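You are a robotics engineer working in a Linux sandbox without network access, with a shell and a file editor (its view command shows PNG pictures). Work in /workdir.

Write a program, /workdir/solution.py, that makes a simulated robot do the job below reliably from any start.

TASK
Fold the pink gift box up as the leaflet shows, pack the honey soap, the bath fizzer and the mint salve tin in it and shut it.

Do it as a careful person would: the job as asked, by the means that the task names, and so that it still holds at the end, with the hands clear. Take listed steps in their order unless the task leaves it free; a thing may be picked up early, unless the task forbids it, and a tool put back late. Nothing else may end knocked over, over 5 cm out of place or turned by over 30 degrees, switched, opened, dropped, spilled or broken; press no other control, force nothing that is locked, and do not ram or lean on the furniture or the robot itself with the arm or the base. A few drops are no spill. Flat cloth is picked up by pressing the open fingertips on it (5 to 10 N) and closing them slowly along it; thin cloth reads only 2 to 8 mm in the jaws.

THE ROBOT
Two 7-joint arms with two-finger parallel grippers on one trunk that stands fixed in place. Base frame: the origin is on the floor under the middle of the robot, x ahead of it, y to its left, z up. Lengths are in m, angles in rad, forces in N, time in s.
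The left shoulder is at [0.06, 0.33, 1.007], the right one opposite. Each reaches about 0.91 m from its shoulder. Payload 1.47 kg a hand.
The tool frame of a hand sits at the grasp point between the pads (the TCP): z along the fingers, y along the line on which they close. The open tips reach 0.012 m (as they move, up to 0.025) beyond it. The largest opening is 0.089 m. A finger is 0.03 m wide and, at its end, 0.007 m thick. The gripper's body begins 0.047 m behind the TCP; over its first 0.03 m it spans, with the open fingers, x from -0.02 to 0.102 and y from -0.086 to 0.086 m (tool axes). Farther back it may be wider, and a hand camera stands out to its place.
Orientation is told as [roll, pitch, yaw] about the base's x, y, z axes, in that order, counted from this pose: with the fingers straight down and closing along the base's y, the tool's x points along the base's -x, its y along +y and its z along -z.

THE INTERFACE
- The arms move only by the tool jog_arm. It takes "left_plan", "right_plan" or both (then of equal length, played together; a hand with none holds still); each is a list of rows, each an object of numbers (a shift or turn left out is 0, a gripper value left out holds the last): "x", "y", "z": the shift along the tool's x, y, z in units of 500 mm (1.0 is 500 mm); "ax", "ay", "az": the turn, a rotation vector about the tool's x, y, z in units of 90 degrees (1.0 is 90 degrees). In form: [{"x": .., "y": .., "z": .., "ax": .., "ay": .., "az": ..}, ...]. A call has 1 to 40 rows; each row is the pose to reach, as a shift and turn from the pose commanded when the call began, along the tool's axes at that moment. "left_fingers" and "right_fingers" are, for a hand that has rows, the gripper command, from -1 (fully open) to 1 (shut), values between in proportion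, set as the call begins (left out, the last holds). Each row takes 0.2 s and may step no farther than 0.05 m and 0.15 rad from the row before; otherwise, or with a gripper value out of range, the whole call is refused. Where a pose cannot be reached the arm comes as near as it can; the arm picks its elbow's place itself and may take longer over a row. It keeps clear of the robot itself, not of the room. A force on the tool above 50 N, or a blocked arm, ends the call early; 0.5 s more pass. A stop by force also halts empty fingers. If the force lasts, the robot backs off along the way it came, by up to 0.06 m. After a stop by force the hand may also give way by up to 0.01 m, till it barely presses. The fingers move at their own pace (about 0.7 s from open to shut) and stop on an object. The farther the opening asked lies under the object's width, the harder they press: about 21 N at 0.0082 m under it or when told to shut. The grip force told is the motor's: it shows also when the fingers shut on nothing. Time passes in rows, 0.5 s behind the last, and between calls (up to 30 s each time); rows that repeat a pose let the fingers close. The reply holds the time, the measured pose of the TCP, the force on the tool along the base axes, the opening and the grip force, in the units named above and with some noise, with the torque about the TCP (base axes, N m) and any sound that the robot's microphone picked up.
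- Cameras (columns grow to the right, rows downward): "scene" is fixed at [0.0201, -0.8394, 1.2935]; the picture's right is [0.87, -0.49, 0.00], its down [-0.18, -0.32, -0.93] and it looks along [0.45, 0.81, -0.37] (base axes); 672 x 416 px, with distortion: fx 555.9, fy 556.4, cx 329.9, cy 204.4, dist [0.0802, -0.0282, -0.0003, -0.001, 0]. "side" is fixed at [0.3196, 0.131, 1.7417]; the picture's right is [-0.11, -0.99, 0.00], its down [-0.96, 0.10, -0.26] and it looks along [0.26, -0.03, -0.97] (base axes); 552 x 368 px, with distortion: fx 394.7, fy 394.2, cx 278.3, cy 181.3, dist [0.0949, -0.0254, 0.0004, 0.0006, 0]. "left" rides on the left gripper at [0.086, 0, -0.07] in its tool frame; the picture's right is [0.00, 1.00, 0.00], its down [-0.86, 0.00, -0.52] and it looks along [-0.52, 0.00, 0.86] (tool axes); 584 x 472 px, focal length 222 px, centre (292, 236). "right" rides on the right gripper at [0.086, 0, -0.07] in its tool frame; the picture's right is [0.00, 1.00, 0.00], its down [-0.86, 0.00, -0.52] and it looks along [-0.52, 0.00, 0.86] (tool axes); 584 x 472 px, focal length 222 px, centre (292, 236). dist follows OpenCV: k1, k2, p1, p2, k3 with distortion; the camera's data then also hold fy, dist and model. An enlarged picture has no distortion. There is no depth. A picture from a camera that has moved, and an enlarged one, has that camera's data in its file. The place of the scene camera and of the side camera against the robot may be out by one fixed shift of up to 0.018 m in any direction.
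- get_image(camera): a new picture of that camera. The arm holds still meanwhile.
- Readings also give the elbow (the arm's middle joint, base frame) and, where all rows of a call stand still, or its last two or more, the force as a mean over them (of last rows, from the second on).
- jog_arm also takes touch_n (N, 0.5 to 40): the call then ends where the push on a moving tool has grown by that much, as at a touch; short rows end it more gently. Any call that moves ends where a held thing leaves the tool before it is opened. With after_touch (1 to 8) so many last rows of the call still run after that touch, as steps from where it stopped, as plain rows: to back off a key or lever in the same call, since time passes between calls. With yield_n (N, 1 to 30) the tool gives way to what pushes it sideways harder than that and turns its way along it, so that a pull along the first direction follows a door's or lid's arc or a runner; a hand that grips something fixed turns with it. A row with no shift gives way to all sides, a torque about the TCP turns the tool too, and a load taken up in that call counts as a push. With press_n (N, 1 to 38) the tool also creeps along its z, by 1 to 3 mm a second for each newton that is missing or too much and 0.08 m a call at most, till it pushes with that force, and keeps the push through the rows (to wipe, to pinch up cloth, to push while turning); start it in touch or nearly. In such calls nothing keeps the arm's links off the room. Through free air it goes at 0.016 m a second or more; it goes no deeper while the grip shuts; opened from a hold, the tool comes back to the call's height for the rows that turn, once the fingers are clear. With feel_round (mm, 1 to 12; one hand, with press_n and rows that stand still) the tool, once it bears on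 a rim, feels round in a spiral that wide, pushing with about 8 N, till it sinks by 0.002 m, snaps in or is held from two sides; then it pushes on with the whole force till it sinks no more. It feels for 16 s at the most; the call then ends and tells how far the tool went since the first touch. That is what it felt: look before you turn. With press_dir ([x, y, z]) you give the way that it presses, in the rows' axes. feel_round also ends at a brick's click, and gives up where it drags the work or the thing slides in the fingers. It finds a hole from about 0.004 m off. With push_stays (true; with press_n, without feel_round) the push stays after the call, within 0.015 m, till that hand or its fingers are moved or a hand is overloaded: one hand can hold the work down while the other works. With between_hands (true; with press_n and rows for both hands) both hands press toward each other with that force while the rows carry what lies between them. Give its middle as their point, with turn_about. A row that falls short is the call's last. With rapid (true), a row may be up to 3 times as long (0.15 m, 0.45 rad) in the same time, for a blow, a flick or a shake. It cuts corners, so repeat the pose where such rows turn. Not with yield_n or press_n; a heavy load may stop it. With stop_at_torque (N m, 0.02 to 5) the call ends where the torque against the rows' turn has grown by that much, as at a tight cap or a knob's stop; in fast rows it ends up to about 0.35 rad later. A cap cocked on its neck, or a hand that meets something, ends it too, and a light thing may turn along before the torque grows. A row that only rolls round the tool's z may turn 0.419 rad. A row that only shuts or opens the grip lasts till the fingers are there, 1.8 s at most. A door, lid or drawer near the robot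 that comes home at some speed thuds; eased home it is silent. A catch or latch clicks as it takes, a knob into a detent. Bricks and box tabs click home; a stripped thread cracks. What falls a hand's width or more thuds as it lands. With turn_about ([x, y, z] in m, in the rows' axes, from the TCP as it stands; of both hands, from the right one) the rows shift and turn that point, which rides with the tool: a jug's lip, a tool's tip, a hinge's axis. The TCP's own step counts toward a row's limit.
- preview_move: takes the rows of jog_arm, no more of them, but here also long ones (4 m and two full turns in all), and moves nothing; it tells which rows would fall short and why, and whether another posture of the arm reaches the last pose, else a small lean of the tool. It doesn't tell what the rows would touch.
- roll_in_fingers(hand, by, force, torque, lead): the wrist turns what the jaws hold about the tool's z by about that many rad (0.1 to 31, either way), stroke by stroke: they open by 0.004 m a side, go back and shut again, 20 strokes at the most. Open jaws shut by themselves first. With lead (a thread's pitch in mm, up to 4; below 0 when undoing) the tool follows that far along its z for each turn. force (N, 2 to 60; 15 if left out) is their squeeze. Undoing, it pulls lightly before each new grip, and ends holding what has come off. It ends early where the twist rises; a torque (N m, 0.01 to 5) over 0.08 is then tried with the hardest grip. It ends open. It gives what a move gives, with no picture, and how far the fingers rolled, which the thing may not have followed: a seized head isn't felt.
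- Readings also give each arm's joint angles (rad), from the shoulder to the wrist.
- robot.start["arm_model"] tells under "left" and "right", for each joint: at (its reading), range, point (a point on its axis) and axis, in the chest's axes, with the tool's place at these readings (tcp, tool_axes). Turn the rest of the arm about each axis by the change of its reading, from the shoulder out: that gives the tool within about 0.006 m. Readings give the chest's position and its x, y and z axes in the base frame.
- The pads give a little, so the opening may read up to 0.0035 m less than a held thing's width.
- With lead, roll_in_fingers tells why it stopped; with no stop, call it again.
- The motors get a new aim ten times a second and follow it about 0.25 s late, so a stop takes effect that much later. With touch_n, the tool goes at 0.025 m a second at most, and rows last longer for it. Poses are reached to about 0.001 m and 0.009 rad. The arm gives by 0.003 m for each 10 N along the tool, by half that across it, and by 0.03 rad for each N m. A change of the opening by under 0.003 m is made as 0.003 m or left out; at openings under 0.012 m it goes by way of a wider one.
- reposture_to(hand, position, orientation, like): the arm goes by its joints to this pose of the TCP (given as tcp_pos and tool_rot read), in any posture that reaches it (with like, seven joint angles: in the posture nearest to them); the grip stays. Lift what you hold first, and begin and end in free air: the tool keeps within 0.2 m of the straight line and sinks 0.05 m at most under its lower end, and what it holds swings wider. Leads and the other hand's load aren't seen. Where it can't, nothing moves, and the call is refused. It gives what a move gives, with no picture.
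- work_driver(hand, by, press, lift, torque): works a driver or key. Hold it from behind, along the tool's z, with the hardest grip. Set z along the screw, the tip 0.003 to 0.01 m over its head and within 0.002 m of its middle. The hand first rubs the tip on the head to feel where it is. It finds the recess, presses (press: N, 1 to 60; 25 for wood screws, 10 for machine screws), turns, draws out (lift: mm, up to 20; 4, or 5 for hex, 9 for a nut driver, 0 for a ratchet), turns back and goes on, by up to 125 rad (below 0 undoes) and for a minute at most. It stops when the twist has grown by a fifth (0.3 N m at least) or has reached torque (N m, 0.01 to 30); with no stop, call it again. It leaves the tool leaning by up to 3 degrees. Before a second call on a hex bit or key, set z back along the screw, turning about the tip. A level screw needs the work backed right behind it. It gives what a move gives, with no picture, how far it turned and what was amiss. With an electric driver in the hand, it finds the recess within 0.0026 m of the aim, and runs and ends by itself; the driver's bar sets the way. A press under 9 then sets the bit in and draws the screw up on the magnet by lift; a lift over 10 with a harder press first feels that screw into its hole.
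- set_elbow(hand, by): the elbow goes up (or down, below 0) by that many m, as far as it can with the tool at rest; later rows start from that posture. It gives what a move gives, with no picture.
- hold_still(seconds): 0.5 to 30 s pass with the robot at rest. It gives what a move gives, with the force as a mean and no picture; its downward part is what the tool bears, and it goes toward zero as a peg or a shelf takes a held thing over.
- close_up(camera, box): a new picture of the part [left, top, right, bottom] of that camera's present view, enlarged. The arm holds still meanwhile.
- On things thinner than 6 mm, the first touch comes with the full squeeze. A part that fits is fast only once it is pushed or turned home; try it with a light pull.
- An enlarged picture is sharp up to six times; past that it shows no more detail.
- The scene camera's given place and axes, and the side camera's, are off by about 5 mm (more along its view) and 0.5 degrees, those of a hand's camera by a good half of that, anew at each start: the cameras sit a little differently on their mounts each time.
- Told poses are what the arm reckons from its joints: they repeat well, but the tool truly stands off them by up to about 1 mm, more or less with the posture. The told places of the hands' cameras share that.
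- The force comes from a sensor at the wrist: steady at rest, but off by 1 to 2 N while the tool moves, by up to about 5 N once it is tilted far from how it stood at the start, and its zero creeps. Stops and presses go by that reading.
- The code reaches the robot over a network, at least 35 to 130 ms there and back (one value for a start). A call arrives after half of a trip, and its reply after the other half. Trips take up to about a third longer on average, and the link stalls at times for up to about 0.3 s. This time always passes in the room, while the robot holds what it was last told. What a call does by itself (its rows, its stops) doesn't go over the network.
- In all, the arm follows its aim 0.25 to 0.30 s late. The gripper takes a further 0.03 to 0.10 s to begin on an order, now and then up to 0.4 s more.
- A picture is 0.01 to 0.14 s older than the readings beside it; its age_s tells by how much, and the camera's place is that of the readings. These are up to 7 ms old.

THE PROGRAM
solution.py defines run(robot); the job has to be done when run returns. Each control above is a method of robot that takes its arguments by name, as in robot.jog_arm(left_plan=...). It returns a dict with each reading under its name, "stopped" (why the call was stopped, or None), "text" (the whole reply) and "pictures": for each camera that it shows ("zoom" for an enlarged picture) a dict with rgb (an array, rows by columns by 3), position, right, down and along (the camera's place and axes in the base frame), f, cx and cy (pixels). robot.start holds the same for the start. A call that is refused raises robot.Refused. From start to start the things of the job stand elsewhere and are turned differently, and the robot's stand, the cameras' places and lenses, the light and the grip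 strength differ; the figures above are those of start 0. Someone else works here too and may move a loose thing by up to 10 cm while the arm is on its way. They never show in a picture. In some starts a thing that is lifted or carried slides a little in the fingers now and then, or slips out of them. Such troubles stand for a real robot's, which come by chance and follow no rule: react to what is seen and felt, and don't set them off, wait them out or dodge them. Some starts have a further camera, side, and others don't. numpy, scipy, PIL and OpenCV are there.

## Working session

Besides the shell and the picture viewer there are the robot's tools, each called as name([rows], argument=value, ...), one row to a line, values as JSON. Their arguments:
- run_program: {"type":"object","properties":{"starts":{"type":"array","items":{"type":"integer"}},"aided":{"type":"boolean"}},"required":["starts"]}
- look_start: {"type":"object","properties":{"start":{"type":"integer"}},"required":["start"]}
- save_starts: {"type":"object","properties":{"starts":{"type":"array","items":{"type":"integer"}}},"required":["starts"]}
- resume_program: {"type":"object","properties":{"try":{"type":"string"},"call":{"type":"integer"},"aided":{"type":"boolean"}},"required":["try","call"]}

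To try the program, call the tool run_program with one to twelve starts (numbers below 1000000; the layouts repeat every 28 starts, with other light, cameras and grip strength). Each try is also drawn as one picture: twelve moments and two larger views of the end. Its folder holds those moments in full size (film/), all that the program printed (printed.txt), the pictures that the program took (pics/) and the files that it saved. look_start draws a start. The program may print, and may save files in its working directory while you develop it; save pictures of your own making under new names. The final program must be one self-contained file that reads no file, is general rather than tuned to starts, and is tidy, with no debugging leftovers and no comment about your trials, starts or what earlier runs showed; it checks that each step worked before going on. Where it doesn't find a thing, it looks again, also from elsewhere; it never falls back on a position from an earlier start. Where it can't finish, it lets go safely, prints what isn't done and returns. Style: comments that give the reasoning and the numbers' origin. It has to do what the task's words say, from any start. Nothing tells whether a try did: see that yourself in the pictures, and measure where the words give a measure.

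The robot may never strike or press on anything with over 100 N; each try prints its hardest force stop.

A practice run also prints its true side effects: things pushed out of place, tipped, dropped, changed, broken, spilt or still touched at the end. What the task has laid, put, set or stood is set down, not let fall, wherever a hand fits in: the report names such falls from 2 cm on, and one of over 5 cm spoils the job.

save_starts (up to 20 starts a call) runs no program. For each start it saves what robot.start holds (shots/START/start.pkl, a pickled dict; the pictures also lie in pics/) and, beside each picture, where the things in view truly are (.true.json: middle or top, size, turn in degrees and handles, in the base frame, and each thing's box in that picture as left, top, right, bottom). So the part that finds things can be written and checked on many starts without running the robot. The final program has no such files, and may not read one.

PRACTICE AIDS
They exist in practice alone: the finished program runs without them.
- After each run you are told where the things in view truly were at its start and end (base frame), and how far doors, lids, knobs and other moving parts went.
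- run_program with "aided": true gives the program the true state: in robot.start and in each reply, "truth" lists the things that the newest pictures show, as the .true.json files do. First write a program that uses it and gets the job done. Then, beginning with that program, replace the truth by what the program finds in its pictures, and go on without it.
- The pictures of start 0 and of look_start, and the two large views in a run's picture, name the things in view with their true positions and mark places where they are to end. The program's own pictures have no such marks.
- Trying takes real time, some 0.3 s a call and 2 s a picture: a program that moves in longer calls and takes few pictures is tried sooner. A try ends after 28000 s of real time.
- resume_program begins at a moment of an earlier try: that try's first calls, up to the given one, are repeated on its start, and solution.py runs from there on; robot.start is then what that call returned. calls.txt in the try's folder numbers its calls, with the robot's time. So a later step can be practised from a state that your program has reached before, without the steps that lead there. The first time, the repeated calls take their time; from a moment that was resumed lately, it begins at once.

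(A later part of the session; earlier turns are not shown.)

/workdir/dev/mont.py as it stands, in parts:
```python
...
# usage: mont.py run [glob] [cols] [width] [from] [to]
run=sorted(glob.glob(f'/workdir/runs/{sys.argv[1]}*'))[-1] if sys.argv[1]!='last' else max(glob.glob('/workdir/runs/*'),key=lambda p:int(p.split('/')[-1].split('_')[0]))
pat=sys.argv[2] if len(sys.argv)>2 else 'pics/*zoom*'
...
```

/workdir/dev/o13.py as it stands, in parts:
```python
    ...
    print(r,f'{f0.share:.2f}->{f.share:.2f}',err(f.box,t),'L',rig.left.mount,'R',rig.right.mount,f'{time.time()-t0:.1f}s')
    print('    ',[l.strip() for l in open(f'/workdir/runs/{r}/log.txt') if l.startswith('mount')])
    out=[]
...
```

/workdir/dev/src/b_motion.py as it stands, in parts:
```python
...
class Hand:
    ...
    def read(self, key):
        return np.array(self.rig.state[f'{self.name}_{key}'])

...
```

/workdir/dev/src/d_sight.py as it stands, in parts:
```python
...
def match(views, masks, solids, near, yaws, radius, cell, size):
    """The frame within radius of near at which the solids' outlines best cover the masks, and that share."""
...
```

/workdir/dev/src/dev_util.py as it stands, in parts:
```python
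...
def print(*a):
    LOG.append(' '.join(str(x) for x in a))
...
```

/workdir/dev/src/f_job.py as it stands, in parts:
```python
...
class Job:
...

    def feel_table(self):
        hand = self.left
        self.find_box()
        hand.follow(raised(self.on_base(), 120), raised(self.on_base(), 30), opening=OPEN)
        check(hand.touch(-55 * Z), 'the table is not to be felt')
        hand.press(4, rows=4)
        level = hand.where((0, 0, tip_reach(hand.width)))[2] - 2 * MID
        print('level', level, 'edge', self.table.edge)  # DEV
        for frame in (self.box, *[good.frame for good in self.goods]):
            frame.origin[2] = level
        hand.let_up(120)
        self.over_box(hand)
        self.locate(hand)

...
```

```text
truly, parts that move: pink gift box left side turns from 90 (shut) to 0 (open) degrees: 0 at the start, 0 to 146.4 on the way, 89.2 at the end; pink gift box left back ear turns from 90 (shut) to 0 (open) degrees: 0 at the start, -24.4 to 146.3 on the way, 89.6 at the end; pink gift box inner wall turns from 90 (shut) to 0 (open) degrees: 0 at the start, 0 to 108.9 on the way, 90.5 at the end; pink gift box left front ear turns from 90 (shut) to 0 (open) degrees: -0 at the start, -24 to 146.8 on the way, 89.6 at the end; pink gift box wall top turns from 90 (shut) to 0 (open) degrees: -0 at the start, -0 to 98.1 on the way, 88.7 at the end; pink gift box back wall turns from 90 (shut) to 0 (open) degrees: -0 at the start, -1.9 to 90.5 on the way, 87.6 at the end; pink gift box front wall turns from 90 (shut) to 0 (open) degrees: -0 at the start, -0 to 90.6 on the way, 89.4 at the end; pink gift box left lid wing turns from 90 (shut) to 0 (open) degrees: 0 at the start, 0 to 148.4 on the way, 88.3 at the end
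DONE

start 11: the program ran to its end; ended at 1060 s after 524 calls; force stops 0; side effects: none; picture: runs/052_start11/film.png
truly, at the start (base frame, m): pink gift box middle [0.605, 0.283, 0.741], turned 8.0 degrees; honey soap middle [0.596, -0.03, 0.75], turned -136.0 degrees; pink gift box inside top [0.605, 0.285, 0.743], turned 8.0 degrees; bath fizzer middle [0.733, -0.054, 0.75], turned 33.0 degrees; mint salve tin middle [0.502, 0.063, 0.749], turned 123.0 degrees; pink gift box left back ear middle [0.481, 0.372, 0.741], turned to 0.0 degrees (shut 90.0, open 0.0); pink gift box left lid wing middle [0.476, 0.477, 0.741], turned to 0.0 degrees (shut 90.0, open 0.0); pink gift box back wall middle [0.591, 0.388, 0.741], turned to -0.0 degrees (shut 90.0, open 0.0); pink gift box lid middle [0.576, 0.488, 0.741], turned to 0.0 degrees (shut 90.0, open 0.0); pink gift box left side middle [0.495, 0.268, 0.741], turned to 0.0 degrees (shut 90.0, open 0.0); pink gift box lid flap middle [0.563, 0.584, 0.741], turned to 0.0 degrees (shut 90.0, open 0.0); pink gift box right lid wing middle [0.676, 0.506, 0.741], turned to 0.0 degrees (shut 90.0, open 0.0); pink gift box right back ear middle [0.7, 0.403, 0.741], turned to 0.0 degrees (shut 90.0, open 0.0); pink gift box right side middle [0.716, 0.299, 0.741], turned to 0.0 degrees (shut 90.0, open 0.0); pink gift box left front ear middle [0.511, 0.161, 0.741], turned to -0.0 degrees (shut 90.0, open 0.0); pink gift box front wall middle [0.62, 0.178, 0.741], turned to -0.0 degrees (shut 90.0, open 0.0)
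truly, at the end (base frame, m): pink gift box middle [0.518, 0.103, 0.741], turned 0.0 degrees; honey soap middle [0.481, 0.098, 0.753], turned -90.0 degrees; pink gift box inside top [0.518, 0.105, 0.743], turned 0.0 degrees; bath fizzer middle [0.552, 0.077, 0.753], turned 95.0 degrees; mint salve tin middle [0.552, 0.133, 0.753], turned -161.0 degrees; pink gift box left back ear middle [0.459, 0.182, 0.766], turned to 89.4 degrees (shut 90.0, open 0.0); pink gift box back wall middle [0.518, 0.186, 0.766], turned to 87.7 degrees (shut 90.0, open 0.0); pink gift box right back ear middle [0.578, 0.182, 0.766], turned to 89.4 degrees (shut 90.0, open 0.0); pink gift box lid middle [0.518, 0.11, 0.79], turned to 92.3 degrees (shut 90.0, open 0.0); pink gift box left lid wing middle [0.436, 0.107, 0.772], turned to 88.0 degrees (shut 90.0, open 0.0); pink gift box left side middle [0.431, 0.103, 0.766], turned to 89.2 degrees (shut 90.0, open 0.0); pink gift box right lid wing middle [0.601, 0.107, 0.772], turned to 87.8 degrees (shut 90.0, open 0.0); pink gift box right side middle [0.605, 0.103, 0.766], turned to 89.3 degrees (shut 90.0, open 0.0); pink gift box wall top middle [0.518, 0.025, 0.791], turned to 88.8 degrees (shut 90.0, open 0.0); pink gift box left front ear middle [0.46, 0.025, 0.766], turned to 89.6 degrees (shut 90.0, open 0.0); pink gift box front wall middle [0.518, 0.021, 0.766], turned to 89.4 degrees (shut 90.0, open 0.0)
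truly, parts that move: pink gift box left back ear turns from 90 (shut) to 0 (open) degrees: 0 at the start, -22.5 to 145.6 on the way, 89.4 at the end; pink gift box left lid wing turns from 90 (shut) to 0 (open) degrees: 0 at the start, -0.1 to 147.8 on the way, 88 at the end; pink gift box back wall turns from 90 (shut) to 0 (open) degrees: -0 at the start, -1.9 to 90.5 on the way, 87.7 at the end; pink gift box lid turns from 90 (shut) to 0 (open) degrees: 0 at the start, -2.6 to 92.3 on the way, 92.3 at the end; pink gift box left side turns from 90 (shut) to 0 (open) degrees: 0 at the start, 0 to 145.8 on the way, 89.2 at the end; pink gift box lid flap turns from 90 (shut) to 0 (open) degrees: 0 at the start, -2.2 to 121.4 on the way, 87.3 at the end; pink gift box right lid wing turns from 90 (shut) to 0 (open) degrees: 0 at the start, -0.2 to 147.4 on the way, 87.8 at the end; pink gift box right back ear turns from 90 (shut) to 0 (open) degrees: 0 at the start, -24.5 to 144.9 on the way, 89.4 at the end
TROUBLE lay_out  
TROUBLE pack  
DONE
```

```bash
cd /workdir; cat runs/052_start9/log.txt | cut -c1-160 | head -20; cat > dev/sum.py <<'E'
# sum.py RUN : anomalies and margins of all tries of a run
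import sys,glob,re
for d in sorted(glob.glob(f'/workdir/runs/{sys.argv[1]}*')):
    L=open(d+'/log.txt').read().split('\n'); step=''; low=[]; big=[]; notes=[]
    for l in L:
        if l.startswith('=='): step=l.split()[1]
        m=re.match(r'\d+ see(\d+) [lr] (\d+) ([\d.]+) err ([-\d.]+),([-\d.]+),([-\d.]+)',l)
        if m:
            if float(m[3])<0.7 or int(m[2])<60: low.append(f'{step}:{m[1]}={m[2]}/{m[3]}')
            if step not in('survey','feel_table','lay_out') and (max(abs(float(m[4])),abs(float(m[5])))>3.5 or abs(float(m[6]))>1.2): big.append(f'{step}:{m[1]}={m[4]},{m[5]},{m[6]}')
        if re.search('SLIPPED|REFUSED|Trouble|Traceback',l): notes.append(step+':'+re.sub(r'the commanded.*|Trouble: ','',l)[:90])
    print(d.split('_')[-1],[l[:38] for l in L if l.startswith('plan')][-1:],'LOW',*low,'BIG',*big); [print('    ',n) for n in notes[:8]]
E
python3 dev/sum.py 052
```

```text
== survey 0 0.0
8 see4 l 441 0.63 err -1.5,-4.2,0.2 
8 see4 l 683 0.97 err 0.2,-1.6,0.0 
== feel_table 8 20.1
11 see5 l 213 0.98 err 1.1,-1.4,0.1 
level 739.9647953419852 edge 474.0
18 see6 l 116 0.55 err -4.4,3.9,-1.0 
== lay_out 18 39.4
plan [605. 110. 740.] 31.617812391622266 right -1
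Trouble: the honey soap is out of reach. Letting go.
TROUBLE lay_out   box=679,324,742,33,0
23 see7 l 148 0.66 err -3.3,2.6,-0.8 
plan [605. 110. 740.] 31.869757243293492 right -1
Trouble: the honey soap is out of reach. Letting go.
TROUBLE lay_out  
26 see8 l 146 0.66 err -3.2,2.7,-0.8 
plan [605. 110. 740.] 31.847845523841926 right -1
Trouble: the honey soap is out of reach. Letting go.
TROUBLE lay_out  
29 see9 l 145 0.66 err -3.3,2.8,-0.8 
start10 ['plan [535.  100.  739.8] -7.7217479691'] LOW survey:4=450/0.62 front_ears:25=156/0.69 front_ears:26=117/0.67 BIG
start11 ['plan [515.  210.  740.2] 8.00080690877'] LOW front_ears:28=109/0.66 BIG lid_parts:43=0.6,-3.7,-0.0
     lay_out:the right hand was stopped (stopped in row 5 (right hand): the held thing left the tool; 
     pack:the right hand was stopped (stopped in row 6 (right hand): the held thing left the tool; 
start2 ['plan [515.  100.  740.2] 30.6946319390'] LOW lay_out:10=191/0.69 front_ears:26=115/0.65 BIG
start22 ['plan [515.  100.  740.5] 43.9979306903'] LOW survey:4=526/0.67 front_ears:23=123/0.61 BIG
start26 ['plan [615.  100.  740.1] -24.388603696'] LOW front_ears:24=115/0.69 BIG
start3 ['plan [515.  100.  740.1] 50.4739515588'] LOW front_ears:27=131/0.67 BIG
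start4 ['plan [515.  100.  740.4] -13.204229549'] LOW front_ears:25=164/0.69 front_ears:26=115/0.68 BIG
start5 ['plan [525.  100.  740.3] -20.472957723'] LOW front_ears:26=100/0.68 BIG
start7 ['plan [525.  100.  739.7] -19.040584586'] LOW front_ears:25=118/0.65 BIG
     pack:the right hand was stopped (stopped in row 3 (right hand): the held thing left the tool; 
start9 ['plan [605. 110. 740.] 31.8197618159710'] LOW survey:4=441/0.63 feel_table:6=116/0.55 lay_out:7=148/0.66 lay_out:8=146/0.66 lay_out:9=145/0.66 lay_out:10=145/0.66 lay_out:11=145/0.66 BIG
     lay_out:the honey soap is out of reach. Letting go.
     lay_out:the honey soap is out of reach. Letting go.
     lay_out:the honey soap is out of reach. Letting go.
     lay_out:the honey soap is out of reach. Letting go.
     lay_out:the honey soap is out of reach. Letting go.
     lay_out:the honey soap is out of reach. Letting go.
```

View /workdir/runs/052_start9/film.png

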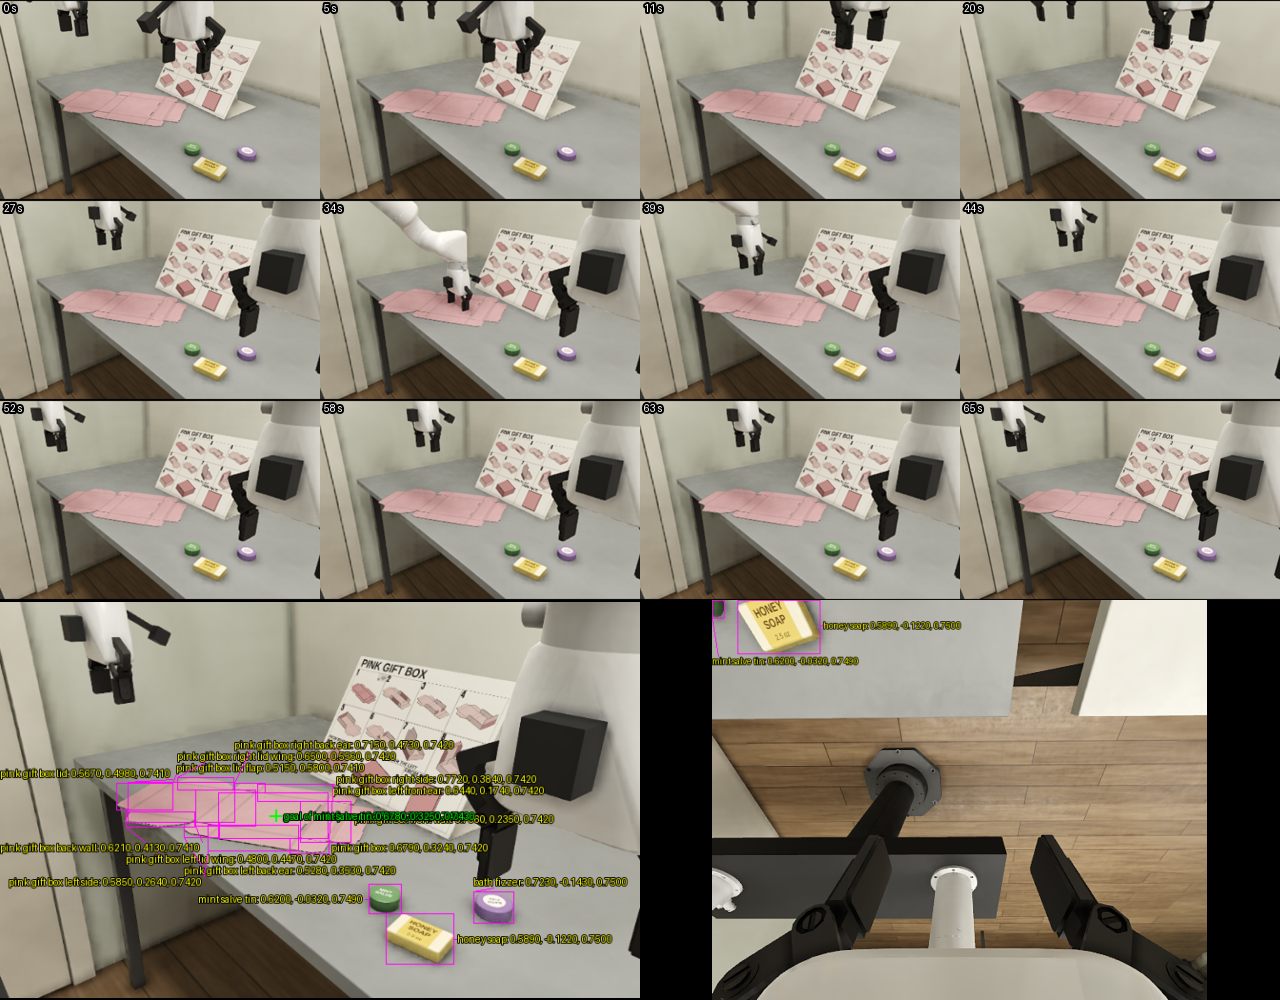

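```bash
cd /workdir && ls && wc -l dev/src/*.py
```

```text
__pycache__
dev
pics
runs
shots
solution.py
start0
  138 dev/src/a_geom.py
  192 dev/src/b_motion.py
   75 dev/src/c_blank.py
  249 dev/src/d_sight.py
    1 dev/src/dev_start0.py
   79 dev/src/dev_util.py
   42 dev/src/e_room.py
  858 dev/src/f_job.py
 1634 total
```

```bash
cd /workdir && cat dev/src/a_geom.py dev/src/b_motion.py
```

```text
import re
from contextlib import suppress

import numpy as np
import cv2
from scipy.spatial.transform import Rotation

HANDS = ('left', 'right')
X, Y, Z = np.eye(3)
TOOL_AT_ZERO = np.diag([-1.0, 1.0, -1.0])


def vec(*v):
    return np.array(v, float)


def unit(v):
    return np.asarray(v, float) / np.linalg.norm(v)


def sind(a):
    return np.sin(np.radians(a))


def cosd(a):
    return np.cos(np.radians(a))


def turn(axis, degrees):
    return cv2.Rodrigues(unit(axis) * np.radians(degrees))[0]


def tool(z, x):
    z = unit(z)
    x = unit(np.asarray(x, float) - z * np.dot(x, z))
    return np.column_stack([x, np.cross(z, x), z])


def tip_reach(width):
    return np.sqrt(55.0 ** 2 - (width / 2 - 9.0) ** 2) - 30.1


def placed(point, rot, on_tool):
    return np.asarray(point, float) - rot @ np.asarray(on_tool, float), rot


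class Frame:
    def __init__(self, origin, yaw):
        self.origin, self.yaw = np.array(origin, float), float(yaw)
        self.rot = turn(Z, yaw)

    def tipped(self, pivot, degrees):
        frame = Frame(self.origin, self.yaw)
        frame.rot = self.rot @ turn(X, degrees)
        frame.origin = self.point(pivot) - frame.rot @ pivot
        return frame

    def point(self, p):
        return np.asarray(p, float) @ self.rot.T + self.origin

    def local(self, p):
        return (np.asarray(p, float) - self.origin) @ self.rot

    def pose(self, point, rot, on_tool=(0, 0, 0)):
        return placed(self.point(point), self.rot @ rot, on_tool)


class Chain:
    REST = vec(0.3, 0.1, 0.0, 1.7, 0.0, 1.4, 0.0)
    WEIGHT = vec(0.3, 1.0, 3.0, 0.3, 1.0, 0.3, 0.1)

    def __init__(self, model, chest, axes):
        axes, chest = np.array(axes, float).T, 1000 * np.array(chest)
        self.at = np.array(model['at'])
        self.low, self.high = np.array(model['range']).T
        self.points = 1000 * np.array(model['point']) @ axes.T + chest
        self.axes = np.array([unit(axes @ a) for a in model['axis']])
        self.tcp = 1000 * axes @ model['tcp'] + chest
        self.rot = Rotation.from_matrix(axes @ np.array(model['tool_axes']).T).as_matrix()

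    def forward(self, q):
        rot, shift, points, axes = np.eye(3), np.zeros(3), [], []
        for point, axis, angle in zip(self.points, self.axes, q - self.at):
            points.append(rot @ point + shift)
            axes.append(rot @ axis)
            rot = rot @ cv2.Rodrigues(axis * angle)[0]
            shift = points[-1] - rot @ point
        return rot @ self.tcp + shift, rot @ self.rot, np.array(points), np.array(axes)

    def solve(self, pose, q, relax=40):
        q = np.array(q, float)
        for i in range(relax + 20):
            p, rot, points, axes = self.forward(q)
            miss = np.r_[pose[0] - p, 300 * cv2.Rodrigues(pose[1] @ rot.T)[0].ravel()]
            if i >= relax and np.linalg.norm(miss) < 0.1:
                break
            jac = np.vstack([np.cross(axes, p - points).T, 300 * axes.T])
            inverse = jac.T @ np.linalg.inv(jac @ jac.T + 100 * np.eye(6))
            step = inverse @ miss
            if i < relax:
                pull = 0.2 * self.WEIGHT * (self.REST - q)
                step += pull - inverse @ (jac @ pull)
            step *= min(1.0, 0.4 / max(np.abs(step).max(), 1e-9))
            q = np.clip(q + step, self.low + 0.03, self.high - 0.03)
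        return q, np.linalg.norm(miss)

    def posture(self, pose):
        tries = [self.solve(pose, np.r_[self.REST[:6], roll]) for roll in (-2.0, 0.0, 2.0)]
        return min(tries, key=lambda t: t[1] + self.WEIGHT @ (t[0] - self.REST) ** 2)


def hand_blocks(width):
    tip, half = tip_reach(width), width / 2
    blocks = [(72, 109, -15, 15, -102, -63), (38, 80, -7, 7, -132, -88), (-61, -25, -18, 18, -118, -79),
              (-25, 25, -52, 52, -100, -47), (-38, 38, -52, 52, -250, -100)]
    for x, y0, y1, z0, z1 in ((15.5, half, half + 6.3, tip - 43, tip),
                              (8.3, half, half + 12.7, tip - 43, tip - 9),
                              (14, 0.75 * half, half + 22, -50, tip - 43),
                              (10, half, 51 + 0.4 * width, -55 - 0.35 * width, tip - 56)):
        blocks += [(-x, x, y0, y1, z0, z1), (-x, x, -y1, -y0, z0, z1)]
    return np.array(blocks, float).reshape(-1, 3, 2)


def block_points(block, spacing):
    lines = [np.linspace(a, b, int((b - a) / spacing) + 2) for a, b in block]
    grid = np.stack(np.meshgrid(*lines), -1).reshape(-1, 3)
    return grid[np.any((grid == block[:, 0]) | (grid == block[:, 1]), axis=1)]


def hand_points(pose, width, spacing=8):
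    return np.vstack([block_points(b, spacing) for b in hand_blocks(width)]) @ pose[1].T + pose[0]


def gap_to_hand(points, pose, width):
    local = ((points - pose[0]) @ pose[1])[:, None]
    blocks = hand_blocks(width)
    outside = np.maximum(np.maximum(blocks[:, :, 0] - local, local - blocks[:, :, 1]), 0)
    return np.sqrt((outside ** 2).sum(-1).min())


GIVE = 0.6


class Trouble(Exception):
    pass


class Refusal(Trouble):
    pass


def raised(pose, height):
    return pose[0] + height * Z, pose[1]


def backed(pose, by):
    return pose[0] - by * pose[1][:, 2], pose[1]


def upright(heading):
    """Fingers straight down, with the camera on the side that this heading (degrees from x) points to."""
    return tool(-Z, vec(cosd(heading), sind(heading), 0))


class Hand:
    def __init__(self, rig, name):
        self.rig, self.name, self.chain = rig, name, rig.chains[name]
        self.side = 1 if name == 'left' else -1
        self.aim = self.pose
        self.loaded = False
        self.cast, self.mount = None, np.zeros(6)

    def read(self, key):
        return np.array(self.rig.state[f'{self.name}_{key}'])

    @property
    def pose(self):
        return (1000 * self.read('tcp_pos'),
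                Rotation.from_euler('xyz', self.read('tool_rot')).as_matrix() @ TOOL_AT_ZERO)

    @property
    def width(self):
        return 1000 * float(self.read('width'))

    @property
    def force(self):
        return self.read('contact_force')

    def where(self, on_tool):
        p, rot = self.pose
        return p + rot @ np.asarray(on_tool, float)

    def look(self):
        view = View(self, self.rig.call('get_image', camera=self.name)['pictures'][self.name])
        keep(self.rig, self, view)  # DEV
        return view

    def attitude(self, rot):
        """A tool's lean from upright (a rotation vector) and its heading, counted so that the wrist never wraps."""
        axis = np.cross(-Z, rot[:, 2])
        lean = axis * np.arccos(np.clip(-rot[2, 2], -1, 1)) / max(np.linalg.norm(axis), 1e-9)
        x, y, _ = cv2.Rodrigues(-lean)[0] @ rot[:, 0]
        least = -200 if self.side > 0 else -135
        return np.r_[lean, (np.degrees(np.arctan2(y, x)) - least) % 360 + least]

    def in_reach(self, pose):
        x, y, z = (self.chain.points[0] - pose[0]) @ pose[1] + 247 * Z
        return 240 < np.hypot(np.hypot(x, y) - 76, z) < 640

    def can_take(self, pose):
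        if not self.in_reach(pose):
            return False
        posture, miss = self.chain.posture(pose)
        return miss < 1 and abs(posture[6]) < 2.5

    def row(self, pose):
        p, rot = self.aim
        shift = rot.T @ (pose[0] - p) / 500
        twist = cv2.Rodrigues(rot.T @ pose[1])[0].ravel() / (np.pi / 2)
        return dict(zip(('x', 'y', 'z', 'ax', 'ay', 'az'), np.r_[shift, twist].tolist()))

    def false_alarm(self, stop):
        return 'held thing' in stop and not self.loaded

    def follow(self, *poses, step=35.0, swing=7.0, opening=None, rest=0, may_stop=False, **options):
        path, last = [], self.aim
        for p, rot in poses:
            twist = cv2.Rodrigues(last[1].T @ rot)[0].ravel()
            count = int(np.ceil(max(np.linalg.norm(p - last[0]) / step,
                                    np.degrees(np.linalg.norm(twist)) / swing, 1)))
            path += [(last[0] + (p - last[0]) * t, last[1] @ cv2.Rodrigues(twist * t)[0])
                     for t in np.arange(1, count + 1) / count]
            last = p, rot
        path += [last] * rest
        if opening is not None:
            options[f'{self.name}_fingers'] = float(np.clip(1 - opening / 44.45, -1, 1))
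        false_alarms = 0
        while path:
            part = path[:40]
            reply = self.rig.call('jog_arm', **{f'{self.name}_plan': [self.row(p) for p in part]}, **options)
            stop = reply['stopped'] or ('out of reach' if 'out of reach' in reply['text'] else None)
            if not stop:
                self.aim, path = part[-1], path[40:]
                continue
            self.aim = self.pose
            if self.false_alarm(stop) and false_alarms < 4:
                print('ALARM', stop[:60])  # DEV
                false_alarms += 1
                done = re.search(r'row (\d+)', stop)
                path = path[int(done.group(1)) - 1 if done else 0:]
            elif may_stop:
                return False
            else:
                print('STOP', stop[:200], self.pose[0], self.force, self.read('joint angles'))  # DEV
                raise Trouble(f'the {self.name} hand was stopped ({stop})')
        return True

    def shift(self, by, **options):
        return self.follow((self.aim[0] + np.asarray(by, float), self.aim[1]), **options)

    def grip(self, opening):
        self.follow(opening=opening, rest=3)

    def approach(self, pose):
        self.follow(pose, step=5, touch_n=12)

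    def touch(self, by, newtons=3.0):
        return not self.shift(by, step=2.5, touch_n=newtons, may_stop=True)

    def press(self, newtons, rows=8, shift=(0, 0, 0)):
        self.shift(shift, rest=rows, press_n=newtons, push_stays=True, press_dir=(self.aim[1].T @ -Z).tolist())
        self.aim = self.pose

    def let_up(self, by=15.0):
        self.shift((by + GIVE * max(self.force[2], 0)) * Z)
        self.aim = self.pose

    def sweep(self, pose, **options):
        """Straight to a pose, turning the way round that the wrist allows."""
        start, end = (np.r_[p, self.attitude(rot)] for p, rot in (self.aim, pose))
        count = 2 + int(max(abs(end[6] - start[6]) / 20, np.linalg.norm(end[3:6] - start[3:6]) / 0.35))
        way = np.linspace(start, end, count)[1:]
        return self.follow(*[(w[:3], cv2.Rodrigues(w[3:6])[0] @ upright(w[6])) for w in way], **options)

    def travel(self, pose, then=(), height=0):
        """Through free air, no lower than height, to a pose, in a posture that also suits the poses that follow."""
        if self.aim[0][2] < height - 1:
            self.shift((height - self.aim[0][2]) * Z)
        above = raised(pose, max(height - pose[0][2], 0))
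        poses = [above, *then]
        posture = self.chain.posture(poses[-1])[0]
        for earlier in poses[-2::-1]:
            posture = self.chain.solve(earlier, posture, relax=5)[0]
        angles = Rotation.from_matrix(above[1] @ TOOL_AT_ZERO.T).as_euler('xyz')
        try:
            stop = self.rig.call('reposture_to', hand=self.name, position=(above[0] / 1000).tolist(),
                                 orientation=angles.tolist(), like=posture.tolist())['stopped']
        except Refusal:
            print('REFUSED', above[0])  # DEV
            self.sweep(above)
        else:
            self.aim = self.pose if stop else above
            if stop and self.false_alarm(stop):
                self.sweep(above)
            elif stop:
                raise Trouble(f'the {self.name} hand was stopped ({stop})')
        if above[0][2] > pose[0][2]:
            self.follow(pose)


class Rig:
    def __init__(self, robot):
        self.robot, self.state, self.clicks = robot, dict(robot.start), 0
        start = robot.start
        start = start if 'arm_model' in start else START0  # DEV
        self.chains = {h: Chain(start['arm_model'][h], start['chest position'], start['chest axes']) for h in HANDS}
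        self.hands = self.left, self.right = [Hand(self, h) for h in HANDS]

    def call(self, control, **arguments):
        try:
            reply = getattr(self.robot, control)(**arguments)
        except self.robot.Refused as refusal:
            raise Refusal(str(refusal)) from refusal
        self.state.update(reply)
        self.ncall = getattr(self, 'ncall', 0) + 1  # DEV
        self.clicks += sum(line.count('click') for line in reply['text'].split('\n') if 'heard' in line)
        return reply

    def wait(self, seconds):
        self.call('hold_still', seconds=seconds)
```

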